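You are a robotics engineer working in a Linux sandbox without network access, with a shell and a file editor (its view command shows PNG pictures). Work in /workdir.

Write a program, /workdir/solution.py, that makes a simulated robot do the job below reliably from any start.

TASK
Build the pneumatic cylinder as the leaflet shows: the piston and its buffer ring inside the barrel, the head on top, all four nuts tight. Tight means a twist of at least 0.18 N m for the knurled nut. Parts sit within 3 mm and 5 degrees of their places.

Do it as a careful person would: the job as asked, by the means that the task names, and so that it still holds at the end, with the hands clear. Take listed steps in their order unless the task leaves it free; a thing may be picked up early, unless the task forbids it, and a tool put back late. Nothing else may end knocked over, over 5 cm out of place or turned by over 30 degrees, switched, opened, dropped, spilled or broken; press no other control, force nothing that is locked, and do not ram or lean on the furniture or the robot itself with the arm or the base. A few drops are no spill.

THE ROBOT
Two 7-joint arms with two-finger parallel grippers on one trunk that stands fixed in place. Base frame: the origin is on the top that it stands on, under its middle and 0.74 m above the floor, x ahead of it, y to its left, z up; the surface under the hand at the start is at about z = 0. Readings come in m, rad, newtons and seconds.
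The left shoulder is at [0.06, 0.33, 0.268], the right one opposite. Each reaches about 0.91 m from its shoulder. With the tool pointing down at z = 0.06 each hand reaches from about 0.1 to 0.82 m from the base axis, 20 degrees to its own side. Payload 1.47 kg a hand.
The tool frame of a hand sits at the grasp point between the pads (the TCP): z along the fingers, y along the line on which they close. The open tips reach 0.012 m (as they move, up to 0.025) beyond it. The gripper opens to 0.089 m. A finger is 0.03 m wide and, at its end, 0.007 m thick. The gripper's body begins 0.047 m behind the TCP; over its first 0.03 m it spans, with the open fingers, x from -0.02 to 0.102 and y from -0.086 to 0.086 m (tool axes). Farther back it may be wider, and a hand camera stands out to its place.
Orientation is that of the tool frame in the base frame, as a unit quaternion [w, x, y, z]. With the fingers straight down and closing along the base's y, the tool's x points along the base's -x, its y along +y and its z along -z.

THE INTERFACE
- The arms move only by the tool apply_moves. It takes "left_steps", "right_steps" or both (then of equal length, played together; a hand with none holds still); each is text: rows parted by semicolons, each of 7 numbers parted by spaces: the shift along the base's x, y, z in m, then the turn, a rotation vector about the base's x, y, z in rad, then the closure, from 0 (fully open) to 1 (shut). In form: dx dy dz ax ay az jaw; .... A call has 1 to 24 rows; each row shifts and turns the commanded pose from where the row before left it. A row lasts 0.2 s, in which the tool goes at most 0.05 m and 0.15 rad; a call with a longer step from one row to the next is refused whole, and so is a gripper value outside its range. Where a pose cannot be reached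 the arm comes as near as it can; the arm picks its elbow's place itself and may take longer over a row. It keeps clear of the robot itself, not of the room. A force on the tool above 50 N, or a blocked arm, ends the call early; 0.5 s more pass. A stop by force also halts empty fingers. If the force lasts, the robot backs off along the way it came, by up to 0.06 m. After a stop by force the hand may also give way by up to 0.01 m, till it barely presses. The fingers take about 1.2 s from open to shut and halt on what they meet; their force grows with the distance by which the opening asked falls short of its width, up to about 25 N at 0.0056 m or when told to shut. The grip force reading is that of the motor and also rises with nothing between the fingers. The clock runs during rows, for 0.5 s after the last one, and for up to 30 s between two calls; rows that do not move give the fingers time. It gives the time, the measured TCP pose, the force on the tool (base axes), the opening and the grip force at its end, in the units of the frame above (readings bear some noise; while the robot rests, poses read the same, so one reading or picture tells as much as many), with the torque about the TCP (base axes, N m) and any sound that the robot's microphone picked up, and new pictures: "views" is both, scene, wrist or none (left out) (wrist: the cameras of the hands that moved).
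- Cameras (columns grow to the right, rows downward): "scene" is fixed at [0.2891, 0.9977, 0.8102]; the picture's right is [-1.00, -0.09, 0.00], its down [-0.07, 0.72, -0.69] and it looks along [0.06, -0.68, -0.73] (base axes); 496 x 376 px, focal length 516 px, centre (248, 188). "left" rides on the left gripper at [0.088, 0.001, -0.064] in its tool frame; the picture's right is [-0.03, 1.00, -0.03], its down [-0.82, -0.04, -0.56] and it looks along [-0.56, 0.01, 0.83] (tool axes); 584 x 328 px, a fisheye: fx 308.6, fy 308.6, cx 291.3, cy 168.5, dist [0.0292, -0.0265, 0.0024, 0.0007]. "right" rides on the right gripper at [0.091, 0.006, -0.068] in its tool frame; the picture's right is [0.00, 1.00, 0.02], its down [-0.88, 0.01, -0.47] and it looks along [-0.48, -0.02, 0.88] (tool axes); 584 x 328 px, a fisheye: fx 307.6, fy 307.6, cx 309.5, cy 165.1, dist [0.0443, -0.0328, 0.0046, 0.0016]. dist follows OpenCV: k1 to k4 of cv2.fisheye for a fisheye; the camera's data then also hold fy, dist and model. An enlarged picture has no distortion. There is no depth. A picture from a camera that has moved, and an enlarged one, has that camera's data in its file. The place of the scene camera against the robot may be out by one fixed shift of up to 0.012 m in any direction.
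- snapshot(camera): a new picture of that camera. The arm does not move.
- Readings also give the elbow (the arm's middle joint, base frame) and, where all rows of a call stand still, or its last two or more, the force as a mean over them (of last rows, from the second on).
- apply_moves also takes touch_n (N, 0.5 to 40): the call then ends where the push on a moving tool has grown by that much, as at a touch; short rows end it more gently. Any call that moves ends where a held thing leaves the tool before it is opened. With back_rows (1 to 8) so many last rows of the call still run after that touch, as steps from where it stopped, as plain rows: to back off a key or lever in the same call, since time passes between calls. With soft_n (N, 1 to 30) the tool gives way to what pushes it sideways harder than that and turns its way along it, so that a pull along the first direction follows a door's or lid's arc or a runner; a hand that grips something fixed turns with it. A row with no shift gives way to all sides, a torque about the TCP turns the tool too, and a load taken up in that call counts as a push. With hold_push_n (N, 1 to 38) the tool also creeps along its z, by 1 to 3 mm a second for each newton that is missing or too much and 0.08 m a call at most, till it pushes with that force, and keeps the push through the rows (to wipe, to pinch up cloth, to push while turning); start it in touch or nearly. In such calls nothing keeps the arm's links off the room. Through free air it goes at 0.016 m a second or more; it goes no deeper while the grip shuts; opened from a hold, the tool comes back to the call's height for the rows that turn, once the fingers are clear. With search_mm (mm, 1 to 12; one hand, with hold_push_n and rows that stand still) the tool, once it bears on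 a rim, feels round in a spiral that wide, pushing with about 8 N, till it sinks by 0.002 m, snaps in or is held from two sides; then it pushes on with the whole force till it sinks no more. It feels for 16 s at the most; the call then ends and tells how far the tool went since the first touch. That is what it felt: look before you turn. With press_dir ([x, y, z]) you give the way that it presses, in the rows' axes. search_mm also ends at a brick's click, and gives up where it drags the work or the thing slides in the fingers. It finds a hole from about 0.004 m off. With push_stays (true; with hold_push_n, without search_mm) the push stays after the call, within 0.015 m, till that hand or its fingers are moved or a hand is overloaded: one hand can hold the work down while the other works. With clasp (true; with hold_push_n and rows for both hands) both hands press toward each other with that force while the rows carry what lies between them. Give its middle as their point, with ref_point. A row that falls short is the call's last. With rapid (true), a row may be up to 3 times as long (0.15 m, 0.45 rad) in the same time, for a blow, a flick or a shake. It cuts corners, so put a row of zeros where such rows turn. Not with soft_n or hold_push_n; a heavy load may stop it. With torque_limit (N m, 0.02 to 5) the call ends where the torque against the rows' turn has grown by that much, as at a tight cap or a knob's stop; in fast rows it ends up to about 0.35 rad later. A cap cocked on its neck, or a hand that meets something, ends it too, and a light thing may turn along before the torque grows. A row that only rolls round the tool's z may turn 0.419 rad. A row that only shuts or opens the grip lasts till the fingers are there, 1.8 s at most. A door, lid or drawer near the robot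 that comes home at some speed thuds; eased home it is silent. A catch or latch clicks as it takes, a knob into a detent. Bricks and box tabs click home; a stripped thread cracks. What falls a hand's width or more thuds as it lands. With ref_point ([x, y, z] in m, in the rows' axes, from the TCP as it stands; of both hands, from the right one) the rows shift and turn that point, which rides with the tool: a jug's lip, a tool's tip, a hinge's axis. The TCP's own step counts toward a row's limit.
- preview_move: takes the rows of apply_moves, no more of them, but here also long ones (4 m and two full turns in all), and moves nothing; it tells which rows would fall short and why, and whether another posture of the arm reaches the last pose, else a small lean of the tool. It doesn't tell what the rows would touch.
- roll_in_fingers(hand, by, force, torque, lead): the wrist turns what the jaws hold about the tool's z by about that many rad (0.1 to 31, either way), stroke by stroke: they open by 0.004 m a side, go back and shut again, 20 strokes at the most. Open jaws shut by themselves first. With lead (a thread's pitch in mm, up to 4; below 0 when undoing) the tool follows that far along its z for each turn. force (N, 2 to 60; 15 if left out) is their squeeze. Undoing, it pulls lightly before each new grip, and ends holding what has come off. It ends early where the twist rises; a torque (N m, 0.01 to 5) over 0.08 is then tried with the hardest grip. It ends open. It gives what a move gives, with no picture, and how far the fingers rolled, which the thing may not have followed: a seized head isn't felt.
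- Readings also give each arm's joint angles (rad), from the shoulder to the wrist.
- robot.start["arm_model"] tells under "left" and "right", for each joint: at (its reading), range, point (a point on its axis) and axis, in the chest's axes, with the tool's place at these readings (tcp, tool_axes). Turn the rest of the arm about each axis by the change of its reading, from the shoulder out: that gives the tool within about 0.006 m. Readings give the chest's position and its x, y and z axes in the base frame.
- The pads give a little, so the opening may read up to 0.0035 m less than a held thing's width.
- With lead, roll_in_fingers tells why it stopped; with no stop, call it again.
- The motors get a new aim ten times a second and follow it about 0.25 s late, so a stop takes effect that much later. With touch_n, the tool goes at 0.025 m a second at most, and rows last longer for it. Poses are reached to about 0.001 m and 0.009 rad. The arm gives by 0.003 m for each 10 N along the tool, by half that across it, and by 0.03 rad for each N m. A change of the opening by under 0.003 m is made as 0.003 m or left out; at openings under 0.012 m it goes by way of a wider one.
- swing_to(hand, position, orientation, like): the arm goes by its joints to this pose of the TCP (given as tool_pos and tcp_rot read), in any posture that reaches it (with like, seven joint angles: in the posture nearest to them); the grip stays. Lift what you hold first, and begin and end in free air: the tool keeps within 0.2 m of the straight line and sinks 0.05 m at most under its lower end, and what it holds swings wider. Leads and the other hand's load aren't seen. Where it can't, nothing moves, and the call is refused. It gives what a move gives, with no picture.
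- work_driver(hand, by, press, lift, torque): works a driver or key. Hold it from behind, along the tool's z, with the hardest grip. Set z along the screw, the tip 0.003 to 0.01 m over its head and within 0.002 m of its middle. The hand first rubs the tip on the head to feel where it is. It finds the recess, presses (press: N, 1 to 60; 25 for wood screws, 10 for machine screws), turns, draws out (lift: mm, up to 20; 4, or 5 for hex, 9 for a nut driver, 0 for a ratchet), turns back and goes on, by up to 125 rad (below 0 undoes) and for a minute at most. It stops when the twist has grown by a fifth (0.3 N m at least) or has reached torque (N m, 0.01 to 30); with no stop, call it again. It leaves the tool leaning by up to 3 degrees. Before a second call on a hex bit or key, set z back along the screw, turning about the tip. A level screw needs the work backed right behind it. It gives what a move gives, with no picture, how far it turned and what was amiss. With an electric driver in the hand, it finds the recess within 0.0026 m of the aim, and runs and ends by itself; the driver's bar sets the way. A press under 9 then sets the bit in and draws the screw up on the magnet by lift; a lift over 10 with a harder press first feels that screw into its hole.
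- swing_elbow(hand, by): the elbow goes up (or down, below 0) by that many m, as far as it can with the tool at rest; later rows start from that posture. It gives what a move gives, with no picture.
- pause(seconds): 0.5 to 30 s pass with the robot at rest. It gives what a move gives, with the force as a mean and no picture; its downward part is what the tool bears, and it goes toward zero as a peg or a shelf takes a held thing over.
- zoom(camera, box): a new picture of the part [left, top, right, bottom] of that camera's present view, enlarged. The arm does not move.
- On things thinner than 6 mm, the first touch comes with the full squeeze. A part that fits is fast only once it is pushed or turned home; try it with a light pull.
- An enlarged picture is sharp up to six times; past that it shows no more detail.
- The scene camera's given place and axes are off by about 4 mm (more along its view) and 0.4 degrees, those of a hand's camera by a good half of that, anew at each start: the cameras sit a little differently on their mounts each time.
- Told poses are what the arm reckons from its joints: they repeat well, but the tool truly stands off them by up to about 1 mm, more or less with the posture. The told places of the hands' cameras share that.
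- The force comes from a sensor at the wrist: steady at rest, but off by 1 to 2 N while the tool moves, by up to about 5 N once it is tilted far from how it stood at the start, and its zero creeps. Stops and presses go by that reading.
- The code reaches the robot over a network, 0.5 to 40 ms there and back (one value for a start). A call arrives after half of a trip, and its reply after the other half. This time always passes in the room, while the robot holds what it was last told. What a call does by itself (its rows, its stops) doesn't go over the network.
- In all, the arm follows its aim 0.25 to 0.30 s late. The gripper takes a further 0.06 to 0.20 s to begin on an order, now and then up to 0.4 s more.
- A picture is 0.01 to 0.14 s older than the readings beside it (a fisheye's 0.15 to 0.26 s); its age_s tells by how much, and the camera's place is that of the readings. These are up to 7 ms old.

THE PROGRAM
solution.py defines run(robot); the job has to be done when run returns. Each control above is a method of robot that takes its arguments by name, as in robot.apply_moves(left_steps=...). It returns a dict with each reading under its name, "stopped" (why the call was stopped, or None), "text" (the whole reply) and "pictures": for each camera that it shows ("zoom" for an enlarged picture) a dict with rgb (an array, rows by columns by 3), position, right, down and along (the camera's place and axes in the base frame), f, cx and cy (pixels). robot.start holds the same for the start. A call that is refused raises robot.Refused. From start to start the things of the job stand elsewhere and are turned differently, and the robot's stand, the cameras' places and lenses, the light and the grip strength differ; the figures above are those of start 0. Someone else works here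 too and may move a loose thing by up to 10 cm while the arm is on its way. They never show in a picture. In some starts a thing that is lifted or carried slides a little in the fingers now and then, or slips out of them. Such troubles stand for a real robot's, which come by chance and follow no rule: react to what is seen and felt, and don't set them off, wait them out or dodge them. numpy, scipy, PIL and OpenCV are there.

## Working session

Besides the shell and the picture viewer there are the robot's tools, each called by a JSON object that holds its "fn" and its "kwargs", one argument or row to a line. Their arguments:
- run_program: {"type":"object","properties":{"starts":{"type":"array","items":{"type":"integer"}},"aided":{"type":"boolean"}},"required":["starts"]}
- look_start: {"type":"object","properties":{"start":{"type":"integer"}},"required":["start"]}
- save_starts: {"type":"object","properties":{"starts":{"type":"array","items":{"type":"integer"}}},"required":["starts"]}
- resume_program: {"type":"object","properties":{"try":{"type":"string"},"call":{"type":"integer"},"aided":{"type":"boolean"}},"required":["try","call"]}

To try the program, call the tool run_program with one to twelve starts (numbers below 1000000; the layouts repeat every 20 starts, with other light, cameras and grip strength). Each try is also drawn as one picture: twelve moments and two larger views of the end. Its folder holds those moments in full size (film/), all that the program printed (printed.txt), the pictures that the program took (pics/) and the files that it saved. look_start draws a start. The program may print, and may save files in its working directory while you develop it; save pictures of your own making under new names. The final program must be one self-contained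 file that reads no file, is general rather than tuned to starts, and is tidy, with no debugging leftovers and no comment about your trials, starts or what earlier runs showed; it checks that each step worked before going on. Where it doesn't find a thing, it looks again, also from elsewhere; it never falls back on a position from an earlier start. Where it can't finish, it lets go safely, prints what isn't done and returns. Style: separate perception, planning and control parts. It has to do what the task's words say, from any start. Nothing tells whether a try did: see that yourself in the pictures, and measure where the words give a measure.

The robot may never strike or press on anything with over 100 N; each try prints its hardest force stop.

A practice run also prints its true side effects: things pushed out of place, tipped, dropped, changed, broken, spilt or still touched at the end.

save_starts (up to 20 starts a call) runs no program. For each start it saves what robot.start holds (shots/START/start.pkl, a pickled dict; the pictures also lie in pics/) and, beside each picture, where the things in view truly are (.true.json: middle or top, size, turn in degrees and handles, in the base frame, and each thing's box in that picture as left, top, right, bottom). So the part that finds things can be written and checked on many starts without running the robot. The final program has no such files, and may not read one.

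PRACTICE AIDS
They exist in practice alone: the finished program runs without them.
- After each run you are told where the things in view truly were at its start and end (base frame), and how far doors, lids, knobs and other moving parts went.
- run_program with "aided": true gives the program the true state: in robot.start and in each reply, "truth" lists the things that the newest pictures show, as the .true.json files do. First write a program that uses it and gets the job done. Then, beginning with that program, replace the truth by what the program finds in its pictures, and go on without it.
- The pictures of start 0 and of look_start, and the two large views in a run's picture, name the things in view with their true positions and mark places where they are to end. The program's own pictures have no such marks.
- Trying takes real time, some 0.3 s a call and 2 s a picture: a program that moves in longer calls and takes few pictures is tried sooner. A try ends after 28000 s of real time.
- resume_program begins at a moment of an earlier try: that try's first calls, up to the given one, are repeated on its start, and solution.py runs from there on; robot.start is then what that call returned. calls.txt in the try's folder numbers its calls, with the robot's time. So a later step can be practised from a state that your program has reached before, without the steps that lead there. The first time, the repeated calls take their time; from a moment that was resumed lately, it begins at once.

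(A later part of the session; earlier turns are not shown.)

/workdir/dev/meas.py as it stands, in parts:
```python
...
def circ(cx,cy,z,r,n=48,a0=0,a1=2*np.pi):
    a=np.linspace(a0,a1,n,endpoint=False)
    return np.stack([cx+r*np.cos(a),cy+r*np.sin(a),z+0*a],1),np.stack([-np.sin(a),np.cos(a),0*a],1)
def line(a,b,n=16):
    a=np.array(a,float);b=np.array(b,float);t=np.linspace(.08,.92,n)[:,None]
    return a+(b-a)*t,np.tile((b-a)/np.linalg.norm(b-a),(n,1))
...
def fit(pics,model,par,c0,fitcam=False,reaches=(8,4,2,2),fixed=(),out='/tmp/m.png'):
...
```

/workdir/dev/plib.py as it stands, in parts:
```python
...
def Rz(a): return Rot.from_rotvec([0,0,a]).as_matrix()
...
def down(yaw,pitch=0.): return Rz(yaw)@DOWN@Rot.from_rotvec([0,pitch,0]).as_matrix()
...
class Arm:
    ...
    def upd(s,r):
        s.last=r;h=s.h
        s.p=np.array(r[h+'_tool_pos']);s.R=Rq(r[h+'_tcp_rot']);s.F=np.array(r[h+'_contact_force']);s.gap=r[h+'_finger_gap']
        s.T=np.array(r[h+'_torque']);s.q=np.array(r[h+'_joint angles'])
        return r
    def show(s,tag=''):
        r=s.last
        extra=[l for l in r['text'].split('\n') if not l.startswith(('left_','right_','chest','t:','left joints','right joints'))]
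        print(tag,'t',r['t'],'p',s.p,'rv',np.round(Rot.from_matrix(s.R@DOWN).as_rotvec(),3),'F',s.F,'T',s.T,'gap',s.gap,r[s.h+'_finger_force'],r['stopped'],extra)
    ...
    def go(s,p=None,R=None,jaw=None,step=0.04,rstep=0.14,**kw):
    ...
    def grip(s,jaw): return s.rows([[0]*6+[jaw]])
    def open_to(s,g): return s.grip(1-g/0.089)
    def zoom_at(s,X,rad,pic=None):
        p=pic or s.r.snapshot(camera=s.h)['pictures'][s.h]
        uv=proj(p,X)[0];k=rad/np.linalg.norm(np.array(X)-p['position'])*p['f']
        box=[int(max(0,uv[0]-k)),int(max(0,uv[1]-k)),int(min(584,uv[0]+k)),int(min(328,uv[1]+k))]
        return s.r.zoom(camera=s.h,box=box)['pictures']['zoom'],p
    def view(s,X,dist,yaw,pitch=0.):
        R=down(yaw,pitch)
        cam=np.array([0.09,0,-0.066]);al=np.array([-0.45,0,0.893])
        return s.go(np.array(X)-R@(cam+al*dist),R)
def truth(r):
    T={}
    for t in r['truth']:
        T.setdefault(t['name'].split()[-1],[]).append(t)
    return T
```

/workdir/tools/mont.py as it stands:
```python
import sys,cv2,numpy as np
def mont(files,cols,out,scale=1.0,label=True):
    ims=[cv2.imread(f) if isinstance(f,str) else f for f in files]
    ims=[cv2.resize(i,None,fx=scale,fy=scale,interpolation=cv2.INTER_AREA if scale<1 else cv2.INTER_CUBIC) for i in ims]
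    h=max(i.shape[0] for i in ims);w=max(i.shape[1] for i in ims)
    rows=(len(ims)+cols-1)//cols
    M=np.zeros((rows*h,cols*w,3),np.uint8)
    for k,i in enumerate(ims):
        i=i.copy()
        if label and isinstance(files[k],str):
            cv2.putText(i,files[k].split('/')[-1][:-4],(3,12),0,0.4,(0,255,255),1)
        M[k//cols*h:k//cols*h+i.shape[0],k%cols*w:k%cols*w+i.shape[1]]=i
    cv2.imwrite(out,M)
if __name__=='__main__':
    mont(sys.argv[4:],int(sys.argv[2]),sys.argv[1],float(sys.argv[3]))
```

View /tmp/m.png

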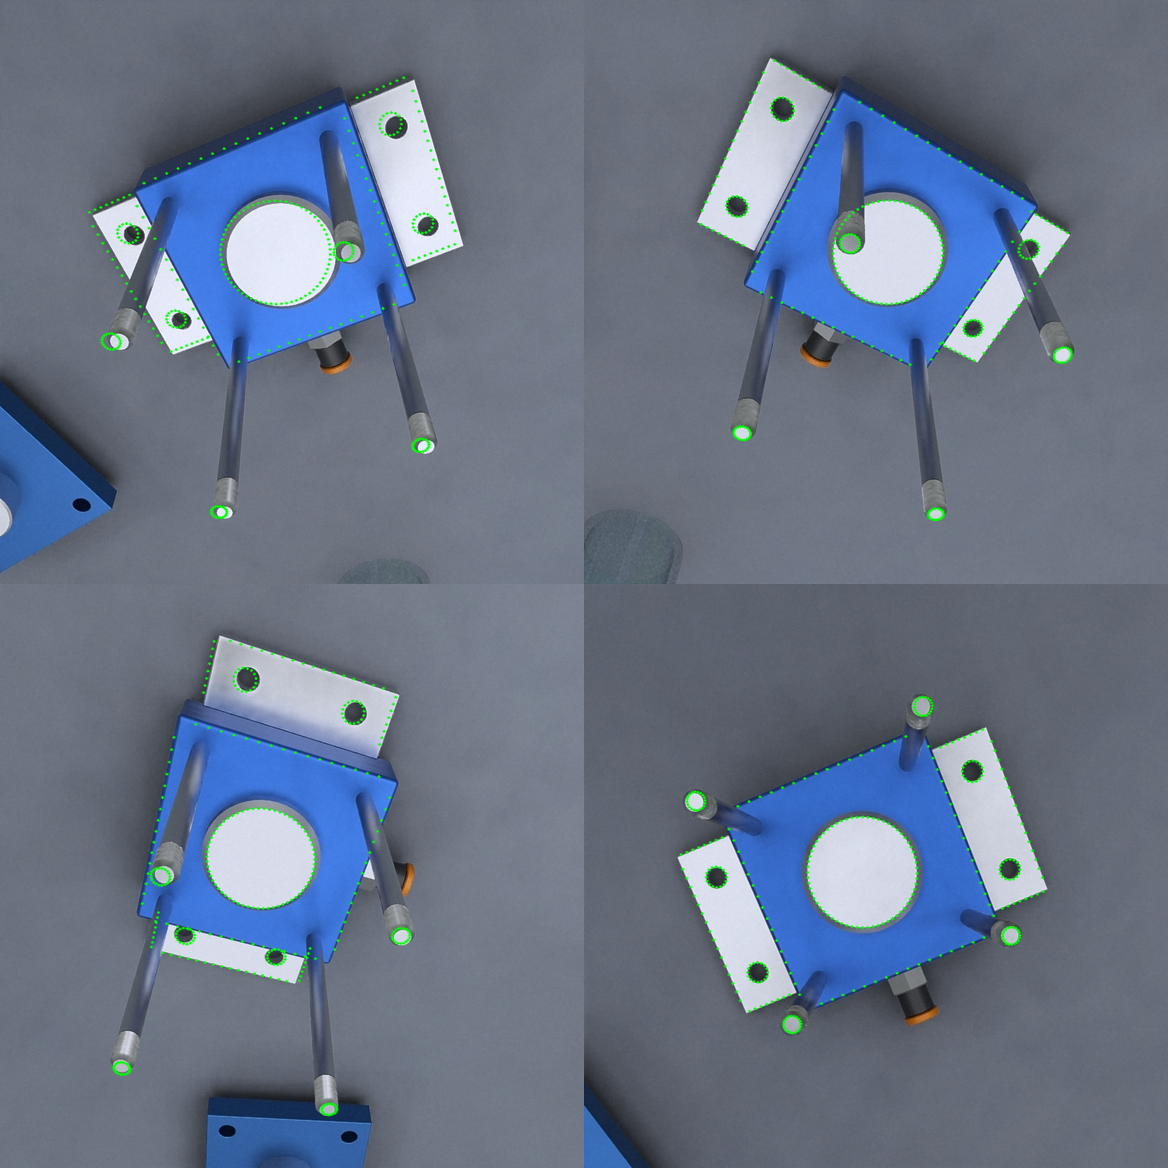

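```bash
cd /workdir && cat > dev/p2.py <<'E'
def run(robot):
    T=truth(robot.start);L=Arm(robot,'left');Rr=Arm(robot,'right');pics={}
    Rr.go([0.25,-0.45,0.35],down(-0.9))
    b=np.array(T['base'][0]['centre'])+[-0.009,-0.004,0]
    for k,(yaw,pitch,d,off) in enumerate([(0,0,0.22,[0,0,0]),(0,0,0.22,[0,0.08,0]),(0,0,0.22,[0,-0.08,0]),(0,0,0.32,[0,0,0]),(0,0.45,0.24,[0,0,0]),(-1.3,0,0.22,[0,0,0]),(-2.6,0,0.22,[0,0,0]),(-3.9,0,0.22,[0,0,0]),(-2.6,0.45,0.22,[0,0,0]),(-2.6,-0.4,0.24,[0,0,0])]):
        L.view(b+off,d,yaw,pitch);L.show('base')
        if k<3:
            for i in range(2): L.upd(robot.pause(seconds=0.5));L.show('   pause')
        else: L.upd(robot.pause(seconds=0.5))
        print(L.q)
        pics['base%d'%k]=L.zoom_at(b,0.075)[0]
    L.go([L.p[0],L.p[1],0.2],down(-1.5))
    for name,rad,d in [('barrel',0.047,0.18),('head',0.055,0.17),('nut',0.022,0.16),('ring',0.022,0.16),('piston',0.055,0.22)]:
        L.go([L.p[0],L.p[1],0.2],down(-1.))
        c=np.array(T[name][0]['centre'])
        L.go([c[0],c[1],0.2])
        for k,(yaw,pitch,dd) in enumerate([(-1,0,0),(-2.4,0,0.03),(-1,0.45,0.04),(-1,-0.4,0.04)]):
            L.view(c,d+dd,yaw,pitch);L.upd(robot.pause(seconds=0.5))
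            pics[name+str(k)]=L.zoom_at(c,rad)[0]
    L.go([L.p[0],L.p[1],0.2],down(-1))
    L.go([0.3,0.65,0.2],down(-1))
    L.go([0.3,0.68,0.1],down(-1))
    for g in (0.089,0.05,0.025,0):
        L.open_to(g);L.upd(robot.pause(seconds=0.5));L.show('gap')
        pics['gap%g'%g]=dict(L.zoom_at(L.p+L.R@[0,0,0.01],0.025+g/2)[0],tp=L.p,tR=L.R,gap=L.gap)
    pickle.dump(pics,open('pics.pkl','wb'))
E
cat dev/plib.py dev/p2.py > solution.py
```

```text
(no output)
```

{"fn": "run_program", "kwargs": {
  "starts": [0],
  "aided": true
}}

```text
start 0: the program ran to its end; ended at 136 s after 154 calls; force stops 0; side effects: none; picture: runs/005_start0/film.png
truly, at the start (base frame, m): cylinder base middle [0.409, 0.527, 0.052], turned 110.0 degrees; cylinder barrel middle [0.58, 0.563, 0.033], turned -157.0 degrees; piston middle [0.32, 0.137, 0.049], turned -151.0 degrees; buffer ring middle [0.331, 0.249, 0.006], turned 23.0 degrees; cylinder head middle [0.498, 0.405, 0.015], turned -58.0 degrees; knurled nut middle [0.32, 0.334, 0.012], turned -43.0 degrees; knurled nut middle [0.262, 0.362, 0.012], turned 73.0 degrees; knurled nut middle [0.167, 0.083, 0.012], turned -68.0 degrees; knurled nut middle [0.125, -0.062, 0.012], turned -69.0 degrees; cylinder leaflet middle [0.562, 0.077, 0.137], turned -136.0 degrees
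truly, at the end (base frame, m): cylinder base middle [0.409, 0.527, 0.052], turned 110.0 degrees; cylinder barrel middle [0.58, 0.563, 0.033], turned -157.0 degrees; piston middle [0.32, 0.137, 0.049], turned -151.0 degrees; buffer ring middle [0.331, 0.249, 0.006], turned 23.0 degrees; cylinder head middle [0.498, 0.405, 0.015], turned -58.0 degrees; knurled nut middle [0.32, 0.334, 0.012], turned -43.0 degrees; knurled nut middle [0.262, 0.362, 0.012], turned 73.0 degrees; knurled nut middle [0.167, 0.083, 0.012], turned -68.0 degrees; knurled nut middle [0.125, -0.062, 0.012], turned -69.0 degrees
0.2] T [ 0.   -0.02  0.  ] gap 0.089 0.1 None []
   pause t 9.6 p [0.391  0.6035 0.182 ] rv [ 0.     0.    -0.002] F [-0.1 -0.1  0. ] T [ 0.01 -0.01  0.  ] gap 0.089 0.2 None []
   pause t 10.6 p [0.391  0.6035 0.182 ] rv [ 0.     0.    -0.002] F [ 0.2  0.  -0.1] T [0.   0.03 0.  ] gap 0.089 0.1 None []
[-1.075 -0.086  0.377  2.269  0.038  0.951  2.419]
base t 12.4 p [0.3912 0.4424 0.1828] rv [0.    0.    0.002] F [0.3 0.  0.1] T [0.   0.05 0.  ] gap 0.089 0.2 None []
   pause t 13.4 p [0.391  0.4431 0.1827] rv [-0.002  0.     0.004] F [ 0.3 -0.1  0.2] T [0.01 0.04 0.01] gap 0.089 0.0 None []
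   pause t 14.4 p [0.391  0.4431 0.1827] rv [-0.002  0.     0.004] F [ 0.1 -0.1  0.2] T [0.01 0.02 0.  ] gap 0.089 0.1 None []
[-0.902 -0.412  0.543  2.524  0.251  0.991  2.608]
base t 16.0 p [0.346  0.5227 0.2723] rv [-0.002 -0.002  0.004] F [0.1 0.2 0. ] T [-0.03  0.02  0.  ] gap 0.089 0.1 None []
[-0.988 -0.48   0.33   2.342  0.159  1.26   2.403]
base t 18.6 p [0.4485 0.5235 0.1932] rv [0.002 0.452 0.   ] F [ 0.1  0.1 -0.1] T [-0.02  0.01  0.03] gap 0.089 0.1 None []
[-0.888  0.297  0.581  1.799 -0.288  1.538  2.925]
base t 22.2 p [0.3978 0.5311 0.1828] rv [ 0.004 -0.002 -1.307] F [0.2 0.3 0.1] T [-0.05  0.04  0.  ] gap 0.089 0.0 None []
[-1.025 -0.225  0.469  2.391  0.126  0.955  1.199]
base t 25.8 p [0.408  0.5273 0.1822] rv [-0.    -0.    -2.603] F [0.2 0.  0.3] T [0.   0.04 0.  ] gap 0.089 0.0 None []
[-0.852 -0.185  0.325  2.368  0.072  0.951 -0.031]
base t 29.6 p [0.4069 0.5172 0.1821] rv [-0.003 -0.005  2.382] F [0.2 0.1 0.3] T [-0.01  0.03  0.  ] gap 0.089 0.0 None []
[-0.749 -0.204  0.244  2.391  0.059  0.946 -1.302]
base t 33.2 p [0.3584 0.4993 0.1731] rv [ 0.582  0.16  -2.543] F [ 0.  -0.2  0.7] T [ 0.01  0.04 -0.02] gap 0.089 0.0 None []
[-0.819 -0.705  0.41   2.944  0.518  0.452 -0.323]
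base t 36.2 p [0.4645 0.5612 0.1821] rv [-0.514 -0.143 -2.555] F [-0.2 -0.2  0.3] T [ 0.04 -0.07  0.02] gap 0.089 0.0 None []
[-1.011  0.405  0.579  1.688 -0.175  1.51   0.162]
gap t 128.3 p [0.2998 0.6788 0.1   ] rv [ 0.     0.    -1.002] F [-0.1  0.2  0. ] T [-0.02  0.    0.01] gap 0.089 0.1 None []
gap t 130.7 p [0.2998 0.6788 0.1   ] rv [ 0.     0.    -1.002] F [-0.2  0.1  0.1] T [-0.01 -0.03  0.01] gap 0.0499 0.0 None []
gap t 133.2 p [0.2998 0.6788 0.1   ] rv [ 0.     0.    -1.002] F [0.  0.3 0.3] T [-0.05  0.01  0.01] gap 0.025 0.0 None []
gap t 135.6 p [0.2998 0.6788 0.1   ] rv [ 0.     0.    -1.002] F [-0.1  0.2  0.1] T [-0.03 -0.02  0.01] gap 0.0 20.3 None []
```

```bash
cd /workdir; d=$(ls -d runs/* | tail -1); cat $d/printed.txt | cut -c1-200; cat > /tmp/b.py <<'E'
import sys; sys.path.insert(0,'/workdir/dev')
from meas import *
P=pickle.load(open('runs/005_start0/pics.pkl','rb'))
pics=[P['base%d'%i] for i in range(10)]
def model(g,eye):
    C=[]
    for i,j in[(1,1),(1,-1),(-1,1),(-1,-1)]:
        C.append((circ(i*g['p'],j*g['p'],g['zt'],g['rt'],20),1))
        C.append((circ(i*g['hx'],j*g['hy'],g['zf'],g['rh'],16),-1))
    C.append((circ(0,0,g['zs'],g['rs'],64),1))
    for i in(1,-1):
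        C.append((line([i*g['fx'],-i*g['fy'],g['zf']],[i*g['fx'],i*g['fy'],g['zf']]),1))
        C.append((line([i*g['fx'],i*g['fy'],g['zf']],[i*40,i*g['fy'],g['zf']],8),1))
        C.append((line([i*40,-i*g['fy'],g['zf']],[i*g['fx'],-i*g['fy'],g['zf']],8),1))
        b=g['b']
        C.append((line([i*b,-i*b,g['zb']],[i*b,i*b,g['zb']]),0))
        C.append((line([i*b,i*b,g['zb']],[-i*b,i*b,g['zb']]),0))
    return C
par=dict(x=400.2,y=523.5,z=0,yaw=110,p=26.2,zt=105,rt=2.,hx=46,hy=17.3,zf=3,rh=3.4,zs=25,rs=17,fx=55,fy=28.5,b=34,zb=19)
g,c=fit(pics,model,par,np.zeros(6),True,fixed=['z'],reaches=(14,8,4,3))
pickle.dump(c,open('/tmp/c.pkl','wb'))
for p in pics: fit([p],model,g,c,False,fixed=[k for k in g if k not in('x','y','z','yaw')],reaches=(4,2),out='/tmp/x.png')
E
ls runs; python3 /tmp/b.py
```

```text
base t 5.3 p [0.3906 0.5231 0.1827] rv [-0.002  0.    -0.002] F [ 0.1 -0.1  0.5] T [0.02 0.02 0.  ] gap 0.089 0.0 None []
   pause t 6.3 p [0.3905 0.523  0.1829] rv [ 0.     0.    -0.002] F [0.  0.1 0.3] T [-0.01  0.    0.  ] gap 0.089 0.0 None []
   pause t 7.3 p [0.3905 0.523  0.1829] rv [ 0.     0.    -0.002] F [ 0.  -0.1  0. ] T [0.01 0.01 0.  ] gap 0.089 0.2 None []
[-1.002 -0.262  0.454  2.423  0.14   0.96   2.499]
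base t 8.6 p [0.3906 0.6041 0.182 ] rv [-0.002  0.    -0.002] F [-0.1  0.   0.2] T [ 0.   -0.02  0.  ] gap 0.089 0.1 None []
   pause t 9.6 p [0.391  0.6035 0.182 ] rv [ 0.     0.    -0.002] F [-0.1 -0.1  0. ] T [ 0.01 -0.01  0.  ] gap 0.089 0.2 None []
   pause t 10.6 p [0.391  0.6035 0.182 ] rv [ 0.     0.    -0.002] F [ 0.2  0.  -0.1] T [0.   0.03 0.  ] gap 0.089 0.1 None []
[-1.075 -0.086  0.377  2.269  0.038  0.951  2.419]
base t 12.4 p [0.3912 0.4424 0.1828] rv [0.    0.    0.002] F [0.3 0.  0.1] T [0.   0.05 0.  ] gap 0.089 0.2 None []
   pause t 13.4 p [0.391  0.4431 0.1827] rv [-0.002  0.     0.004] F [ 0.3 -0.1  0.2] T [0.01 0.04 0.01] gap 0.089 0.0 None []
   pause t 14.4 p [0.391  0.4431 0.1827] rv [-0.002  0.     0.004] F [ 0.1 -0.1  0.2] T [0.01 0.02 0.  ] gap 0.089 0.1 None []
[-0.902 -0.412  0.543  2.524  0.251  0.991  2.608]
base t 16.0 p [0.346  0.5227 0.2723] rv [-0.002 -0.002  0.004] F [0.1 0.2 0. ] T [-0.03  0.02  0.  ] gap 0.089 0.1 None []
[-0.988 -0.48   0.33   2.342  0.159  1.26   2.403]
base t 18.6 p [0.4485 0.5235 0.1932] rv [0.002 0.452 0.   ] F [ 0.1  0.1 -0.1] T [-0.02  0.01  0.03] gap 0.089 0.1 None []
[-0.888  0.297  0.581  1.799 -0.288  1.538  2.925]
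base t 22.2 p [0.3978 0.5311 0.1828] rv [ 0.004 -0.002 -1.307] F [0.2 0.3 0.1] T [-0.05  0.04  0.  ] gap 0.089 0.0 None []
[-1.025 -0.225  0.469  2.391  0.126  0.955  1.199]
base t 25.8 p [0.408  0.5273 0.1822] rv [-0.    -0.    -2.603] F [0.2 0.  0.3] T [0.   0.04 0.  ] gap 0.089 0.0 None []
[-0.852 -0.185  0.325  2.368  0.072  0.951 -0.031]
base t 29.6 p [0.4069 0.5172 0.1821] rv [-0.003 -0.005  2.382] F [0.2 0.1 0.3] T [-0.01  0.03  0.  ] gap 0.089 0.0 None []
[-0.749 -0.204  0.244  2.391  0.059  0.946 -1.302]
base t 33.2 p [0.3584 0.4993 0.1731] rv [ 0.582  0.16  -2.543] F [ 0.  -0.2  0.7] T [ 0.01  0.04 -0.02] gap 0.089 0.0 None []
[-0.819 -0.705  0.41   2.944  0.518  0.452 -0.323]
base t 36.2 p [0.4645 0.5612 0.1821] rv [-0.514 -0.143 -2.555] F [-0.2 -0.2  0.3] T [ 0.04 -0.07  0.02] gap 0.089 0.0 None []
[-1.011  0.405  0.579  1.688 -0.175  1.51   0.162]
gap t 128.3 p [0.2998 0.6788 0.1   ] rv [ 0.     0.    -1.002] F [-0.1  0.2  0. ] T [-0.02  0.    0.01] gap 0.089 0.1 None []
gap t 130.7 p [0.2998 0.6788 0.1   ] rv [ 0.     0.    -1.002] F [-0.2  0.1  0.1] T [-0.01 -0.03  0.01] gap 0.0499 0.0 None []
gap t 133.2 p [0.2998 0.6788 0.1   ] rv [ 0.     0.    -1.002] F [0.  0.3 0.3] T [-0.05  0.01  0.01] gap 0.025 0.0 None []
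gap t 135.6 p [0.2998 0.6788 0.1   ] rv [ 0.     0.    -1.002] F [-0.1  0.2  0.1] T [-0.03 -0.02  0.01] gap 0.0 20.3 None []
002_start6
003_start0
005_start0
med res 0.37758740263990476 3216
{'x': 401.27, 'y': 523.37, 'yaw': 110.15, 'p': 25.53, 'zt': 105.58, 'rt': 1.88, 'hx': 45.39, 'hy': 17.01, 'zf': 4.88, 'rh': 3.34, 'zs': 26.87, 'rs': 16.66, 'fx': 54.56, 'fy': 28.05, 'b': 33.22, 'zb': 20.85} [ 0.85 -0.87  2.85  2.66  1.08 -2.28]
med res 0.09127725920725048 339
{'x': 401.37, 'y': 523.35, 'z': -0.4, 'yaw': 110.16} [0. 0. 0. 0. 0. 0.]
med res 0.11006182247462289 319
{'x': 401.25, 'y': 523.52, 'z': 0.16, 'yaw': 110.12} [0. 0. 0. 0. 0. 0.]
med res 0.08179896402709166 330
{'x': 401.38, 'y': 523.44, 'z': 0.06, 'yaw': 110.15} [0. 0. 0. 0. 0. 0.]
med res 0.10023754095472101 328
{'x': 401.36, 'y': 523.48, 'z': -0.21, 'yaw': 110.14} [0. 0. 0. 0. 0. 0.]
med res 0.12456185455582353 339
{'x': 401.19, 'y': 523.19, 'z': -0.27, 'yaw': 110.18} [0. 0. 0. 0. 0. 0.]
med res 0.12544628102039196 327
{'x': 401.27, 'y': 523.29, 'z': 0.19, 'yaw': 110.14} [0. 0. 0. 0. 0. 0.]
med res 0.19451042486247277 320
{'x': 401.55, 'y': 523.5, 'z': -0.03, 'yaw': 110.18} [0. 0. 0. 0. 0. 0.]
med res 0.1911671027148895 328
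{'x': 401.25, 'y': 523.25, 'z': -0.0, 'yaw': 110.16} [0. 0. 0. 0. 0. 0.]
med res 0.1653332418398422 337
{'x': 401.09, 'y': 523.54, 'z': -0.05, 'yaw': 110.17} [0. 0. 0. 0. 0. 0.]
med res 0.24683392436856721 272
{'x': 401.38, 'y': 523.45, 'z': 0.14, 'yaw': 110.19} [0. 0. 0. 0. 0. 0.]
```

```bash
cd /workdir && cat > /tmp/c.py <<'E'
import sys; sys.path.insert(0,'/workdir/dev')
from meas import *
P=pickle.load(open('runs/005_start0/pics.pkl','rb'));c=pickle.load(open('/tmp/c.pkl','rb'))
S=0.9456
def near(eye,w=1.2):
    a=np.arctan2(eye[1],eye[0]);return dict(a0=a-w,a1=a+w)
def far(eye,w=1.2): return near(-eye,w)
def run(name,model,par,reaches=(10,5,3,2),ids=(0,1,2,3)):
    print(name)
    g,_=fit([P[name+str(i)] for i in ids],model,par,c,False,fixed=['z'],reaches=reaches,out='/tmp/%s.png'%name)
    print('   nominal',{k:round(float(v)/S,2) for k,v in g.items() if k not in('x','y','z','yaw')})
run('barrel',lambda g,e:[(circ(0,0,g['zt'],g['ro']),0),(circ(0,0,g['zt'],g['ri']),0),(circ(0,0,g['z0'],g['ro'],**near(e)),0)],dict(x=580,y=563,z=.6,zt=66,ro=22.7,ri=20,z0=0))
def head(g,e):
    C=[(circ(0,0,g['zt'],g['ro']),1),(circ(0,0,g['zt'],g['ri']),-1),(circ(0,0,g['zp'],g['rg'],**near(e)),0)]
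    b=g['b']
    for i,j in[(1,1),(1,-1),(-1,1),(-1,-1)]:
        C.append((circ(i*g['p'],j*g['p'],g['zp'],g['rh'],20),-1))
        C.append((line([i*b,j*b,g['zp']],[-j*b,i*b,g['zp']]),0))
        n=np.array([i-j,i+j])/2
        if n@e[:2]>70: C.append((line([i*b,j*b,g['z0']],[-j*b,i*b,g['z0']]),0))
    return C
run('head',head,dict(x=498,y=405,z=.6,yaw=-58,zt=29.3,ro=10.5,ri=5.5,zp=17,rg=11.3,b=34,p=25.5,rh=3.3,z0=5))
run('nut',lambda g,e:[(circ(0,0,g['zt'],g['ro']),1),(circ(0,0,g['zt'],g['ri']),-1),(circ(0,0,g['z1'],g['r1'],**far(e)),-1),(circ(0,0,g['z2'],g['r1'],**near(e)),-1),(circ(0,0,g['z0'],g['r0'],**near(e,.8)),-1)],dict(x=320,y=334,z=.6,zt=23.5,ro=11.4,ri=3.8,z1=23,r1=12.1,z2=12,z0=0,r0=6.5),reaches=(12,6,4,4),ids=(0,1,3))
run('ring',lambda g,e:[(circ(0,0,g['zt'],g['ro']),1),(circ(0,0,g['zt'],g['ri']),-1),(circ(0,0,g['z1'],g['r1']),0),(circ(0,0,g['z2'],g['r2']),-1),(circ(0,0,g['z0'],g['r1'],**near(e)),0)],dict(x=331,y=249,z=.6,zt=13.2,ro=13.3,ri=7.3,z1=12.3,r1=14.2,z2=12,r2=6.1,z0=1),reaches=(7,5,3,3),ids=(0,1,3))
run('piston',lambda g,e:[(circ(0,0,g['zt'],g['rt']),1),(circ(0,0,g['z1'],g['r1']),0),(circ(0,0,g['zd'],g['rd']),1),(circ(0,0,g['z0'],g['r0'],**near(e)),0)],dict(x=320,y=137,z=.6,zt=98.3,rt=3.3,z1=96,r1=4.7,zd=15,rd=17.3,z0=1.5,r0=18.3),reaches=(7,4,3,2),ids=(0,1,3))
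ims=[cv2.imread('/tmp/barrel.png')[584:,584:],cv2.imread('/tmp/head.png')[584:,584:]]+[cv2.imread('/tmp/%s.png'%n)[:,1168:] for n in('nut','ring','piston')]+[P['gap0.025']['rgb'][...,::-1]]
mont(ims,3,'/tmp/m.png')
E
python3 /tmp/c.py
```

```text
barrel
med res 0.5568796630759024 455
{'x': 580.58, 'y': 562.56, 'zt': 65.73, 'ro': 22.58, 'ri': 19.8, 'z0': -0.37} [0. 0. 0. 0. 0. 0.]
   nominal {'zt': 69.51, 'ro': 23.88, 'ri': 20.94, 'z0': -0.4}
head
med res 0.5472698806507921 1122
{'x': 498.16, 'y': 404.35, 'yaw': -58.02, 'zt': 28.11, 'ro': 13.12, 'ri': 6.13, 'zp': 15.48, 'rg': 12.77, 'b': 33.85, 'p': 25.54, 'rh': 3.49, 'z0': 4.17} [0. 0. 0. 0. 0. 0.]
   nominal {'zt': 29.72, 'ro': 13.88, 'ri': 6.48, 'zp': 16.37, 'rg': 13.51, 'b': 35.79, 'p': 27.01, 'rh': 3.69, 'z0': 4.41}
nut
med res 0.9568849640389518 592
{'x': 320.01, 'y': 333.85, 'zt': 22.58, 'ro': 11.2, 'ri': 3.37, 'z1': 22.56, 'r1': 12.02, 'z2': 13.4, 'z0': -0.36, 'r0': 7.51} [0. 0. 0. 0. 0. 0.]
   nominal {'zt': 23.88, 'ro': 11.85, 'ri': 3.56, 'z1': 23.85, 'r1': 12.72, 'z2': 14.17, 'z0': -0.38, 'r0': 7.94}
ring
med res 0.19972330207892736 675
{'x': 331.17, 'y': 248.75, 'zt': 12.77, 'ro': 13.21, 'ri': 7.24, 'z1': 11.8, 'r1': 14.15, 'z2': 11.61, 'r2': 6.09, 'z0': 0.4} [0. 0. 0. 0. 0. 0.]
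   nominal {'zt': 13.51, 'ro': 13.97, 'ri': 7.65, 'z1': 12.48, 'r1': 14.97, 'z2': 12.28, 'r2': 6.44, 'z0': 0.42}
piston
med res 0.32484021364748367 485
{'x': 320.06, 'y': 136.97, 'zt': 97.86, 'rt': 3.79, 'z1': 95.87, 'r1': 5.68, 'zd': 14.48, 'rd': 17.3, 'z0': -1.16, 'r0': 16.44} [0. 0. 0. 0. 0. 0.]
   nominal {'zt': 103.49, 'rt': 4.01, 'z1': 101.38, 'r1': 6.01, 'zd': 15.31, 'rd': 18.3, 'z0': -1.22, 'r0': 17.38}
```

View /tmp/m.png

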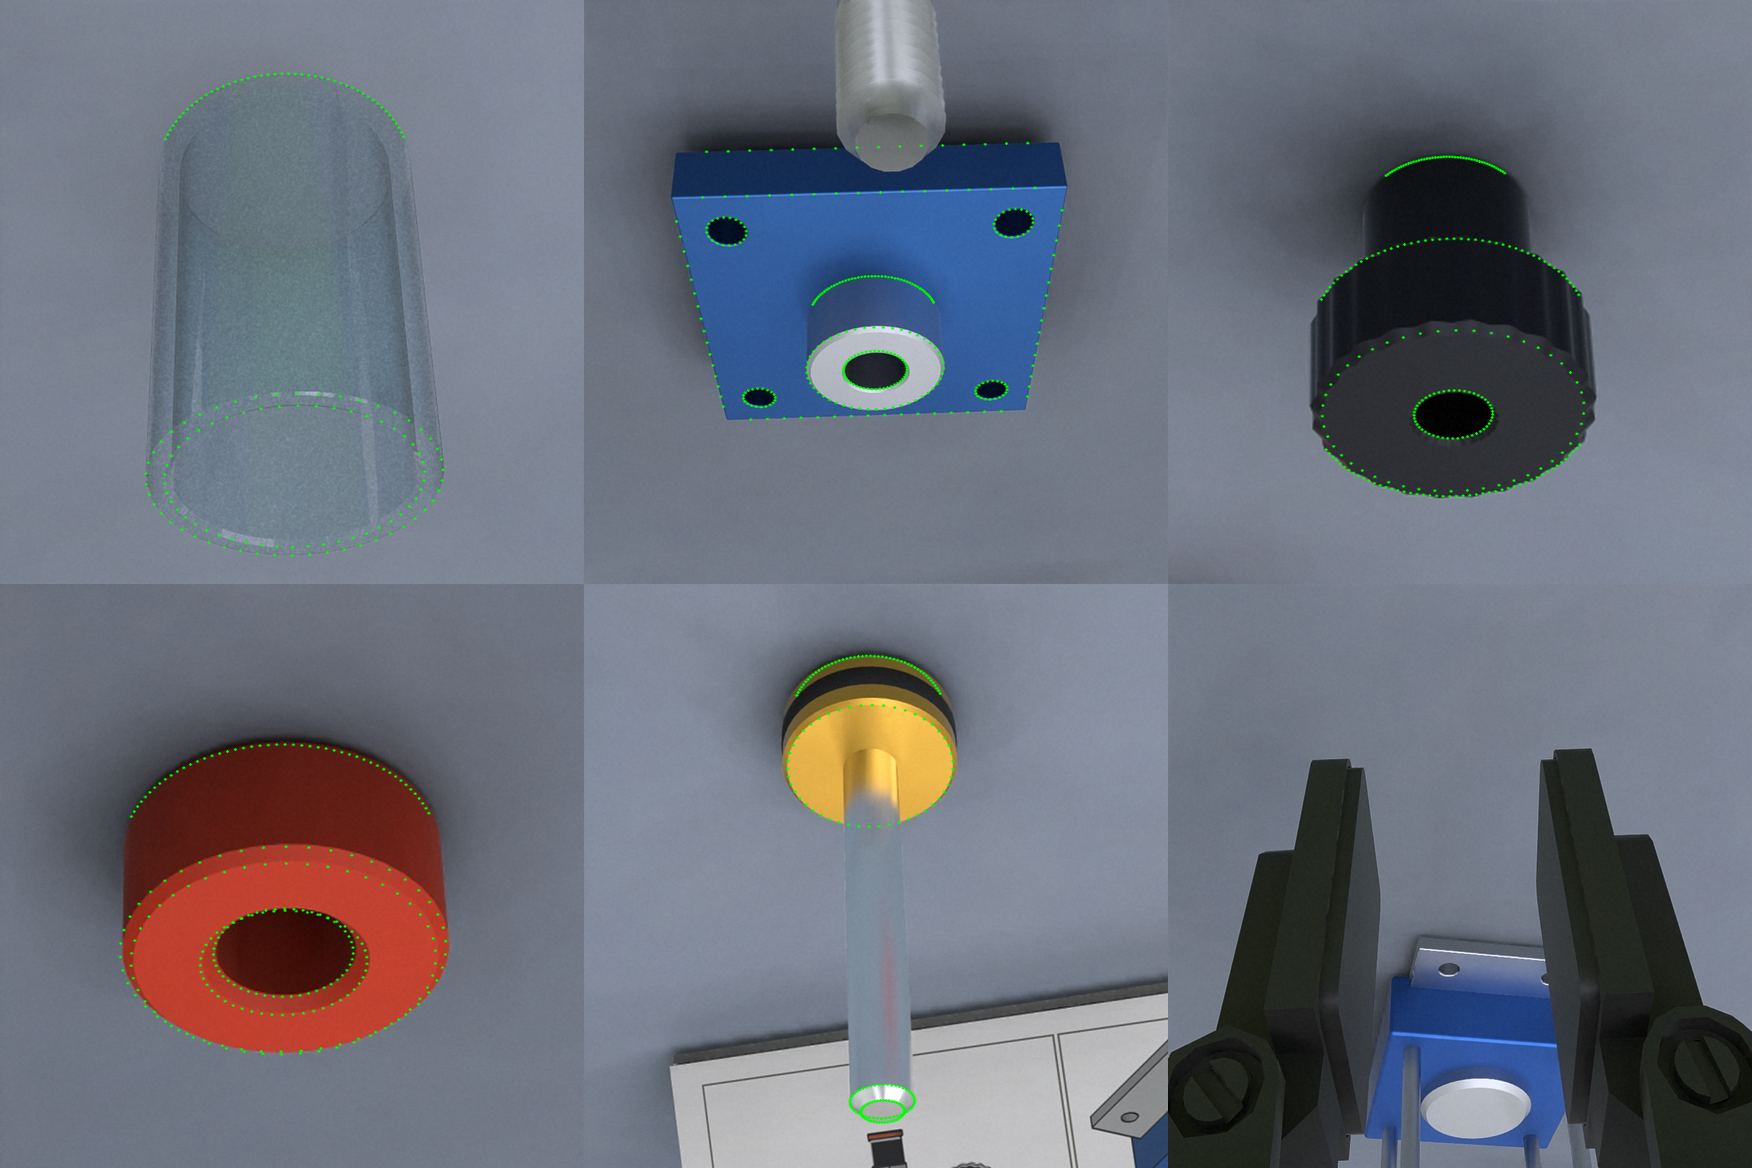

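```bash
cd /workdir && cat > dev/p3.py <<'E'
S=0.9456e-3
def tip(g): return 0.012+np.sqrt(0.055**2-(0.0355-(0.089-g)/2)**2)-0.042
def fine(L,p,R):
    for i in range(5):
        L.go(p,R);L.upd(L.r.pause(seconds=0.5))
        e=np.array(p)-L.p
        print('   fine',np.round(e*1e3,1),np.round(Rot.from_matrix(R@L.R.T).as_rotvec()*1e3))
        if np.hypot(*e[:2])<0.00035: break
def run(robot):
    L=Arm(robot,'left');Rr=Arm(robot,'right');pics={}
    Rr.go([0.25,-0.45,0.35],down(-0.9))
    B=np.array([.4013,.5234]);by=np.radians(110.15);yaw=by-np.pi
    def shot(n,X,rad):
        z,p=L.zoom_at(X,rad);pics[n]=dict(z,tp=L.p,tR=L.R,gap=L.gap);pics[n+'_full']=p
    def pick(xy,top,depth,w,yw):
        L.go([L.p[0],L.p[1],0.2]);L.go([*xy,0.2],down(yw),jaw=max(0,1-(w*S+0.02)/0.089))
        z=(top-depth)*S+tip(w*S)
        fine(L,[*xy,z],down(yw));L.grip(1);L.show('grip')
        L.go([*xy,z+0.15]);L.upd(robot.pause(seconds=0.5));L.show('lift')
        return z
    def place(n,xy,z0,zent,zseat,w,press=8):
        L.go([*xy,L.p[2]],down(yaw))
        fine(L,[*xy,z0+(zent+25)*S],down(yaw));shot(n+'_hi',L.p+[0,0,-0.05],0.07)
        fine(L,[*xy,z0+(zent+5)*S],down(yaw));shot(n+'_lo',L.p+[0,0,-0.04],0.06)
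        L.go([*xy,z0+(zseat-2)*S],step=0.004,touch_n=press);L.show('down')
        print('   vs seat',np.round((L.p-[*xy,z0+zseat*S])*1e3,1))
    def release(w):
        L.open_to(w*S+0.008);L.show('open');L.go([L.p[0],L.p[1],0.2])
    z=pick([.5806,.5626],70,24,48,yaw);place('barrel',B,z,28,22,48);release(48)
    z=pick([.32006,.137],104,28,12,yaw);place('piston',B,z,92,28,12);release(12)
    z=pick([.3312,.24875],14,9,30,yaw);place('ring',B,z,132,92,30);release(30)
    z=pick([.4982,.4044],31,12,28,np.radians(-58.02));place('head',B,z,132,87,28);release(28)
    L.view([*B,0.07],0.22,yaw);robot.pause(seconds=0.5);shot('headon',[*B,0.07],0.08)
    z=pick([.32,.33385],25,8.5,26,yaw)
    rod=B+(Rz(by)@[27*S,27*S,0])[:2]
    place('nut',rod,z,111.3,104,26,press=3)
    shot('nut_on',L.p+[0,0,-0.03],0.035)
    for i in range(3):
        r=L.upd(robot.roll_in_fingers(hand='left',by=31,force=15,torque=0.25,lead=1.0));L.show('roll')
        print(L.q)
        robot.pause(seconds=0.5);shot('nut_r%d'%i,L.p+[0,0,-0.03],0.035)
        if 'twist' in r['text'] or r['stopped']: break
    L.go([L.p[0],L.p[1],0.2])
    L.view([*B,0.07],0.22,yaw);robot.pause(seconds=0.5);shot('nuton',[*B,0.07],0.08)
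    pickle.dump(pics,open('pics.pkl','wb'))
E
cat dev/plib.py dev/p3.py > solution.py
```

```text
(no output)
```

{"fn": "run_program", "kwargs": {
  "starts": [0],
  "aided": true
}}

```text
start 0: the program ran to its end; ended at 369 s after 177 calls; force stops 0; side effects: none; picture: runs/006_start0/film.png
truly, at the start (base frame, m): cylinder base middle [0.409, 0.527, 0.052], turned 110.0 degrees; cylinder barrel middle [0.58, 0.563, 0.033], turned -157.0 degrees; piston middle [0.32, 0.137, 0.049], turned -151.0 degrees; buffer ring middle [0.331, 0.249, 0.006], turned 23.0 degrees; cylinder head middle [0.498, 0.405, 0.015], turned -58.0 degrees; knurled nut middle [0.32, 0.334, 0.012], turned -43.0 degrees; knurled nut middle [0.262, 0.362, 0.012], turned 73.0 degrees; knurled nut middle [0.167, 0.083, 0.012], turned -68.0 degrees; knurled nut middle [0.125, -0.062, 0.012], turned -69.0 degrees; cylinder leaflet middle [0.562, 0.077, 0.137], turned -136.0 degrees
truly, at the end (base frame, m): cylinder base middle [0.386, 0.49, 0.053], turned 50.0 degrees; cylinder barrel middle [0.379, 0.495, 0.054], turned 157.0 degrees; piston middle [0.379, 0.496, 0.076], turned 161.0 degrees; cylinder head middle [0.379, 0.496, 0.098], turned -130.0 degrees; knurled nut middle [0.376, 0.531, 0.11], turned 108.0 degrees; knurled nut middle [0.262, 0.362, 0.012], turned 73.0 degrees; knurled nut middle [0.167, 0.083, 0.012], turned -68.0 degrees; knurled nut middle [0.125, -0.062, 0.012], turned -69.0 degrees
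 p [0.498  0.4043 0.192 ] rv [ 0.    -0.002 -1.015] F [ 0.3  0.2 -1.4] T [-0.02  0.05  0.  ] gap 0.0262 24.5 None []
   fine [ 0.1  0.8 -0.5] [0. 7. 3.]
   fine [-0.1 -0.3  0.5] [ 2. -1. -7.]
   fine [ 0.2 -0.6  0.6] [ 2. -1.  3.]
   fine [-0.1  0.4 -0.5] [ 2. -1.  3.]
   fine [0.1 0.3 0.2] [-7. -3. -7.]
down t 130.5 p [0.4019 0.5238 0.1251] rv [ 0.006  0.006 -1.213] F [-0.9  0.7  3.4] T [-0.04  0.02  0.  ] gap 0.0262 25.1 None []
   vs seat [0.6 0.4 0. ]
open t 132.2 p [0.4019 0.5238 0.125 ] rv [ 0.004  0.006 -1.213] F [-0.3  0.1  0.5] T [-0.01 -0.03  0.01] gap 0.0339 0.1 None []
   fine [-0.2 -0.5 -1.3] [ 1.  2. -4.]
   fine [-0.3 -0.5 -0.1] [ 3. -2.  3.]
   fine [-0.5  0.3 -0.2] [ 1.  2. -4.]
   fine [0.7 0.3 0.1] [3. 0. 3.]
   fine [-0.2  0.2  0. ] [-6. -1. -4.]
grip t 148.5 p [0.3203 0.3336 0.0405] rv [ 0.004  0.004 -1.215] F [-0.2  0.3  0.6] T [-0.03 -0.03  0.01] gap 0.0243 25.0 None []
lift t 150.9 p [0.3195 0.3346 0.1902] rv [ 0.006  0.004 -1.215] F [-0.2  0.4  0. ] T [-0.06 -0.02  0.01] gap 0.0243 25.1 None []
   fine [-0.3 -0.2 -0.2] [-3. -0.  8.]
   fine [ 0.5 -0.7  0.2] [-3. -0. -1.]
   fine [0.3 0.3 0.3] [ 6. -2. -1.]
   fine [-0.7  0.4 -0.7] [-3. -0. -1.]
   fine [ 0.5 -0.4  0.3] [-3. -0. -1.]
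   fine [-0.4  0.3 -0.3] [ 6. -2. -1.]
down t 166.1 p [0.3685 0.5386 0.1455] rv [-0.006 -0.002 -1.218] F [0.  1.1 0.6] T [-0.11  0.03  0.01] gap 0.0243 24.8 stopped in row 3 (left hand): the force on the tool changed by as much as was asked; the commanded pose now lies on the row's line, as far along as the tool got ["stopped in row 3 (left hand): the force on the tool changed by as much as was asked; the commanded pose now lies on the row's line, as far along as the tool got"]
   vs seat [-0.   0.   6.7]
roll t 230.3 p [0.3686 0.5384 0.1415] rv [0.004 0.002 1.043] F [0.1 0.3 0. ] T [-0.05  0.02  0.01] gap 0.0378 0.2 None ['fingers rolled: 19.722', 'strokes: 7']
[-0.14  -0.22  -0.449  2.519 -0.134  0.829 -2.588]
roll t 292.3 p [0.3679 0.537  0.1405] rv [ 0.008 -0.012  0.863] F [0.4 0.1 0. ] T [-0.02  0.06  0.01] gap 0.0378 0.1 None ['fingers rolled: 15.882', 'strokes: 6']
[-0.035 -0.246 -0.55   2.536 -0.185  0.812 -2.726]
roll t 360.5 p [0.3716 0.5382 0.1413] rv [ 0.    -0.012  2.143] F [0.2 0.7 0.1] T [-0.1   0.04  0.  ] gap 0.0573 0.1 it turns too hard, or the strokes slip, at about 0.18 N m ['fingers rolled: 10.577', 'strokes: 6', 'stopped: it turns too hard, or the strokes slip, at about 0.18 N m']
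[-0.164 -0.215 -0.419  2.52  -0.127  0.813 -1.489]
```

```bash
cd /workdir; d=$(ls -d runs/* | tail -1); cat $d/printed.txt | cut -c1-500
```

```text
   fine [0.7 0.6 0.6] [ 0.  0. -2.]
   fine [-0.3 -0.5 -0.2] [ 0.  0. -2.]
   fine [-0.4  0.5  0.8] [0. 0. 6.]
   fine [ 0.8 -0.5 -0.1] [ 0.  0. -4.]
   fine [-0.6  0.5 -0.4] [ 0.  0. -4.]
grip t 19.0 p [0.5812 0.5622 0.0672] rv [ 0.     0.    -1.218] F [0.  0.1 0.4] T [-0.03  0.02  0.  ] gap 0.0451 24.9 None []
lift t 21.5 p [0.5804 0.5629 0.2165] rv [ 0.    0.   -1.22] F [ 0.1  0.1 -0.3] T [-0.01  0.01  0.  ] gap 0.0451 24.1 None []
   fine [ 0.1  0.1 -0.6] [0. 0. 1.]
   fine [ 0.1  0.5 -0.4] [0. 0. 1.]
   fine [ 0.1 -0.4 -0.1] [0. 0. 1.]
   fine [ 0.1 -0.4 -0.1] [0. 0. 1.]
   fine [0.2 0.6 1. ] [0. 0. 1.]
   fine [ 0.2 -0.3 -0.7] [0. 0. 1.]
down t 36.0 p [0.4018 0.5234 0.0878] rv [ 0.    0.   -1.22] F [ 0.  -0.1  0.9] T [-0.01  0.03  0.  ] gap 0.0451 24.7 stopped in row 4 (left hand): the force on the tool changed by as much as was asked; the commanded pose now lies on the row's line, as far along as the tool got ["stopped in row 4 (left hand): the force on the tool changed by as much as was asked; the commanded pose now lies on the row's line, as far along as the tool got"]
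   vs seat [0.5 0.  0.2]
open t 37.2 p [0.4018 0.5234 0.0877] rv [ 0.    0.   -1.22] F [0.1 0.  0.6] T [0.   0.01 0.  ] gap 0.0531 0.1 None []
   fine [-0.2 -0.2  0.5] [-4.  5. -7.]
grip t 46.9 p [0.3203 0.1364 0.0963] rv [ 0.006  0.    -1.213] F [0.  0.9 0.7] T [0.   0.08 0.01] gap 0.0112 25.2 None []
lift t 49.2 p [0.3196 0.1367 0.247 ] rv [ 0.006 -0.002 -1.213] F [ 0.2 -0.1 -1.8] T [0.01 0.04 0.  ] gap 0.0112 24.5 None []
   fine [ 0.1 -0.9 -0.2] [ 2. -1.  3.]
   fine [0.1 0.  0.1] [ 2. -1. -4.]
   fine [ 0.3 -0.1 -0.1] [-5.  6.  3.]
down t 62.7 p [0.4018 0.5242 0.1235] rv [ 0.004  0.002 -1.22 ] F [-1.5 -0.1  3.9] T [-0.05  0.15  0.  ] gap 0.0112 24.7 None []
   vs seat [0.5 0.8 0.3]
open t 64.1 p [0.4018 0.5241 0.1233] rv [ 0.004  0.    -1.223] F [0.  0.4 0.2] T [-0.05  0.01  0.  ] gap 0.0195 0.0 None []
   fine [-1.   0.3 -0.5] [-1. -2. -7.]
   fine [0.3 0.3 0.6] [-1. -2.  3.]
   fine [-0.7 -0.3 -0.3] [ 8. -3.  3.]
   fine [ 0.4 -0.  -0.3] [-1.  6. -7.]
   fine [ 0.2 -0.2  0.8] [ 2. -1.  3.]
grip t 79.8 p [0.331  0.2489 0.0288] rv [ 0.     0.002 -1.223] F [0.2 0.2 0.4] T [-0.02  0.04  0.01] gap 0.0285 24.4 None []
lift t 82.1 p [0.3311 0.2493 0.1796] rv [ 0.     0.002 -1.223] F [-0.1  0.   0.2] T [ 0.   -0.01  0.  ] gap 0.0285 24.9 None []
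   fine [-0.5 -1.6  1. ] [-1. -2. -7.]
   fine [ 0.5  0.4 -0.3] [-1. -2.  3.]
   fine [-0.1  0.2 -0.4] [6. 8. 3.]
   fine [ 0.  -0.2  0.3] [-1. -2. -7.]
down t 96.0 p [0.4014 0.5237 0.1141] rv [ 0.     0.002 -1.213] F [-0.1 -0.2  0.3] T [ 0.03 -0.01  0.  ] gap 0.0285 25.2 None []
   vs seat [ 0.1  0.3 -2.4]
open t 97.1 p [0.4014 0.5238 0.1149] rv [ 0.     0.002 -1.213] F [-0.1  0.2  0.2] T [-0.03  0.    0.  ] gap 0.0365 0.0 None []
   fine [ 0.   0.6 -0.2] [ 1. -7.  2.]
   fine [ 0.3 -0.5 -0.1] [-1.  3.  2.]
   fine [ 0.3 -0.5  0. ] [ 1.  2. -7.]
   fine [-1.1  0.7 -0.2] [-1. -6.  2.]
   fine [ 0.4 -0.3  0.1] [1. 2. 2.]
grip t 111.3 p [0.4978 0.4047 0.0427] rv [ 0.002 -0.004 -1.015] F [-0.1  0.1  0.3] T [-0.01 -0.04  0.02] gap 0.0262 25.0 None []
lift t 113.9 p [0.498  0.4043 0.192 ] rv [ 0.    -0.002 -1.015] F [ 0.3  0.2 -1.4] T [-0.02  0.05  0.  ] gap 0.0262 24.5 None []
   fine [ 0.1  0.8 -0.5] [0. 7. 3.]
   fine [-0.1 -0.3  0.5] [ 2. -1. -7.]
   fine [ 0.2 -0.6  0.6] [ 2. -1.  3.]
   fine [-0.1  0.4 -0.5] [ 2. -1.  3.]
   fine [0.1 0.3 0.2] [-7. -3. -7.]
down t 130.5 p [0.4019 0.5238 0.1251] rv [ 0.006  0.006 -1.213] F [-0.9  0.7  3.4] T [-0.04  0.02  0.  ] gap 0.0262 25.1 None []
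   vs seat [0.6 0.4 0. ]
open t 132.2 p [0.4019 0.5238 0.125 ] rv [ 0.004  0.006 -1.213] F [-0.3  0.1  0.5] T [-0.01 -0.03  0.01] gap 0.0339 0.1 None []
   fine [-0.2 -0.5 -1.3] [ 1.  2. -4.]
   fine [-0.3 -0.5 -0.1] [ 3. -2.  3.]
   fine [-0.5  0.3 -0.2] [ 1.  2. -4.]
   fine [0.7 0.3 0.1] [3. 0. 3.]
   fine [-0.2  0.2  0. ] [-6. -1. -4.]
grip t 148.5 p [0.3203 0.3336 0.0405] rv [ 0.004  0.004 -1.215] F [-0.2  0.3  0.6] T [-0.03 -0.03  0.01] gap 0.0243 25.0 None []
lift t 150.9 p [0.3195 0.3346 0.1902] rv [ 0.006  0.004 -1.215] F [-0.2  0.4  0. ] T [-0.06 -0.02  0.01] gap 0.0243 25.1 None []
   fine [-0.3 -0.2 -0.2] [-3. -0.  8.]
   fine [ 0.5 -0.7  0.2] [-3. -0. -1.]
   fine [0.3 0.3 0.3] [ 6. -2. -1.]
   fine [-0.7  0.4 -0.7] [-3. -0. -1.]
   fine [ 0.5 -0.4  0.3] [-3. -0. -1.]
   fine [-0.4  0.3 -0.3] [ 6. -2. -1.]
down t 166.1 p [0.3685 0.5386 0.1455] rv [-0.006 -0.002 -1.218] F [0.  1.1 0.6] T [-0.11  0.03  0.01] gap 0.0243 24.8 stopped in row 3 (left hand): the force on the tool changed by as much as was asked; the commanded pose now lies on the row's line, as far along as the tool got ["stopped in row 3 (left hand): the force on the tool changed by as much as was asked; the commanded pose now lies on the row's line, as far along as the tool got"]
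   vs seat [-0.   0.   6.7]
roll t 230.3 p [0.3686 0.5384 0.1415] rv [0.004 0.002 1.043] F [0.1 0.3 0. ] T [-0.05  0.02  0.01] gap 0.0378 0.2 None ['fingers rolled: 19.722', 'strokes: 7']
[-0.14  -0.22  -0.449  2.519 -0.134  0.829 -2.588]
roll t 292.3 p [0.3679 0.537  0.1405] rv [ 0.008 -0.012  0.863] F [0.4 0.1 0. ] T [-0.02  0.06  0.01] gap 0.0378 0.1 None ['fingers rolled: 15.882', 'strokes: 6']
[-0.035 -0.246 -0.55   2.536 -0.185  0.812 -2.726]
roll t 360.5 p [0.3716 0.5382 0.1413] rv [ 0.    -0.012  2.143] F [0.2 0.7 0.1] T [-0.1   0.04  0.  ] gap 0.0573 0.1 it turns too hard, or the strokes slip, at about 0.18 N m ['fingers rolled: 10.577', 'strokes: 6', 'stopped: it turns too hard, or the strokes slip, at about 0.18 N m']
[-0.164 -0.215 -0.419  2.52  -0.127  0.813 -1.489]
```

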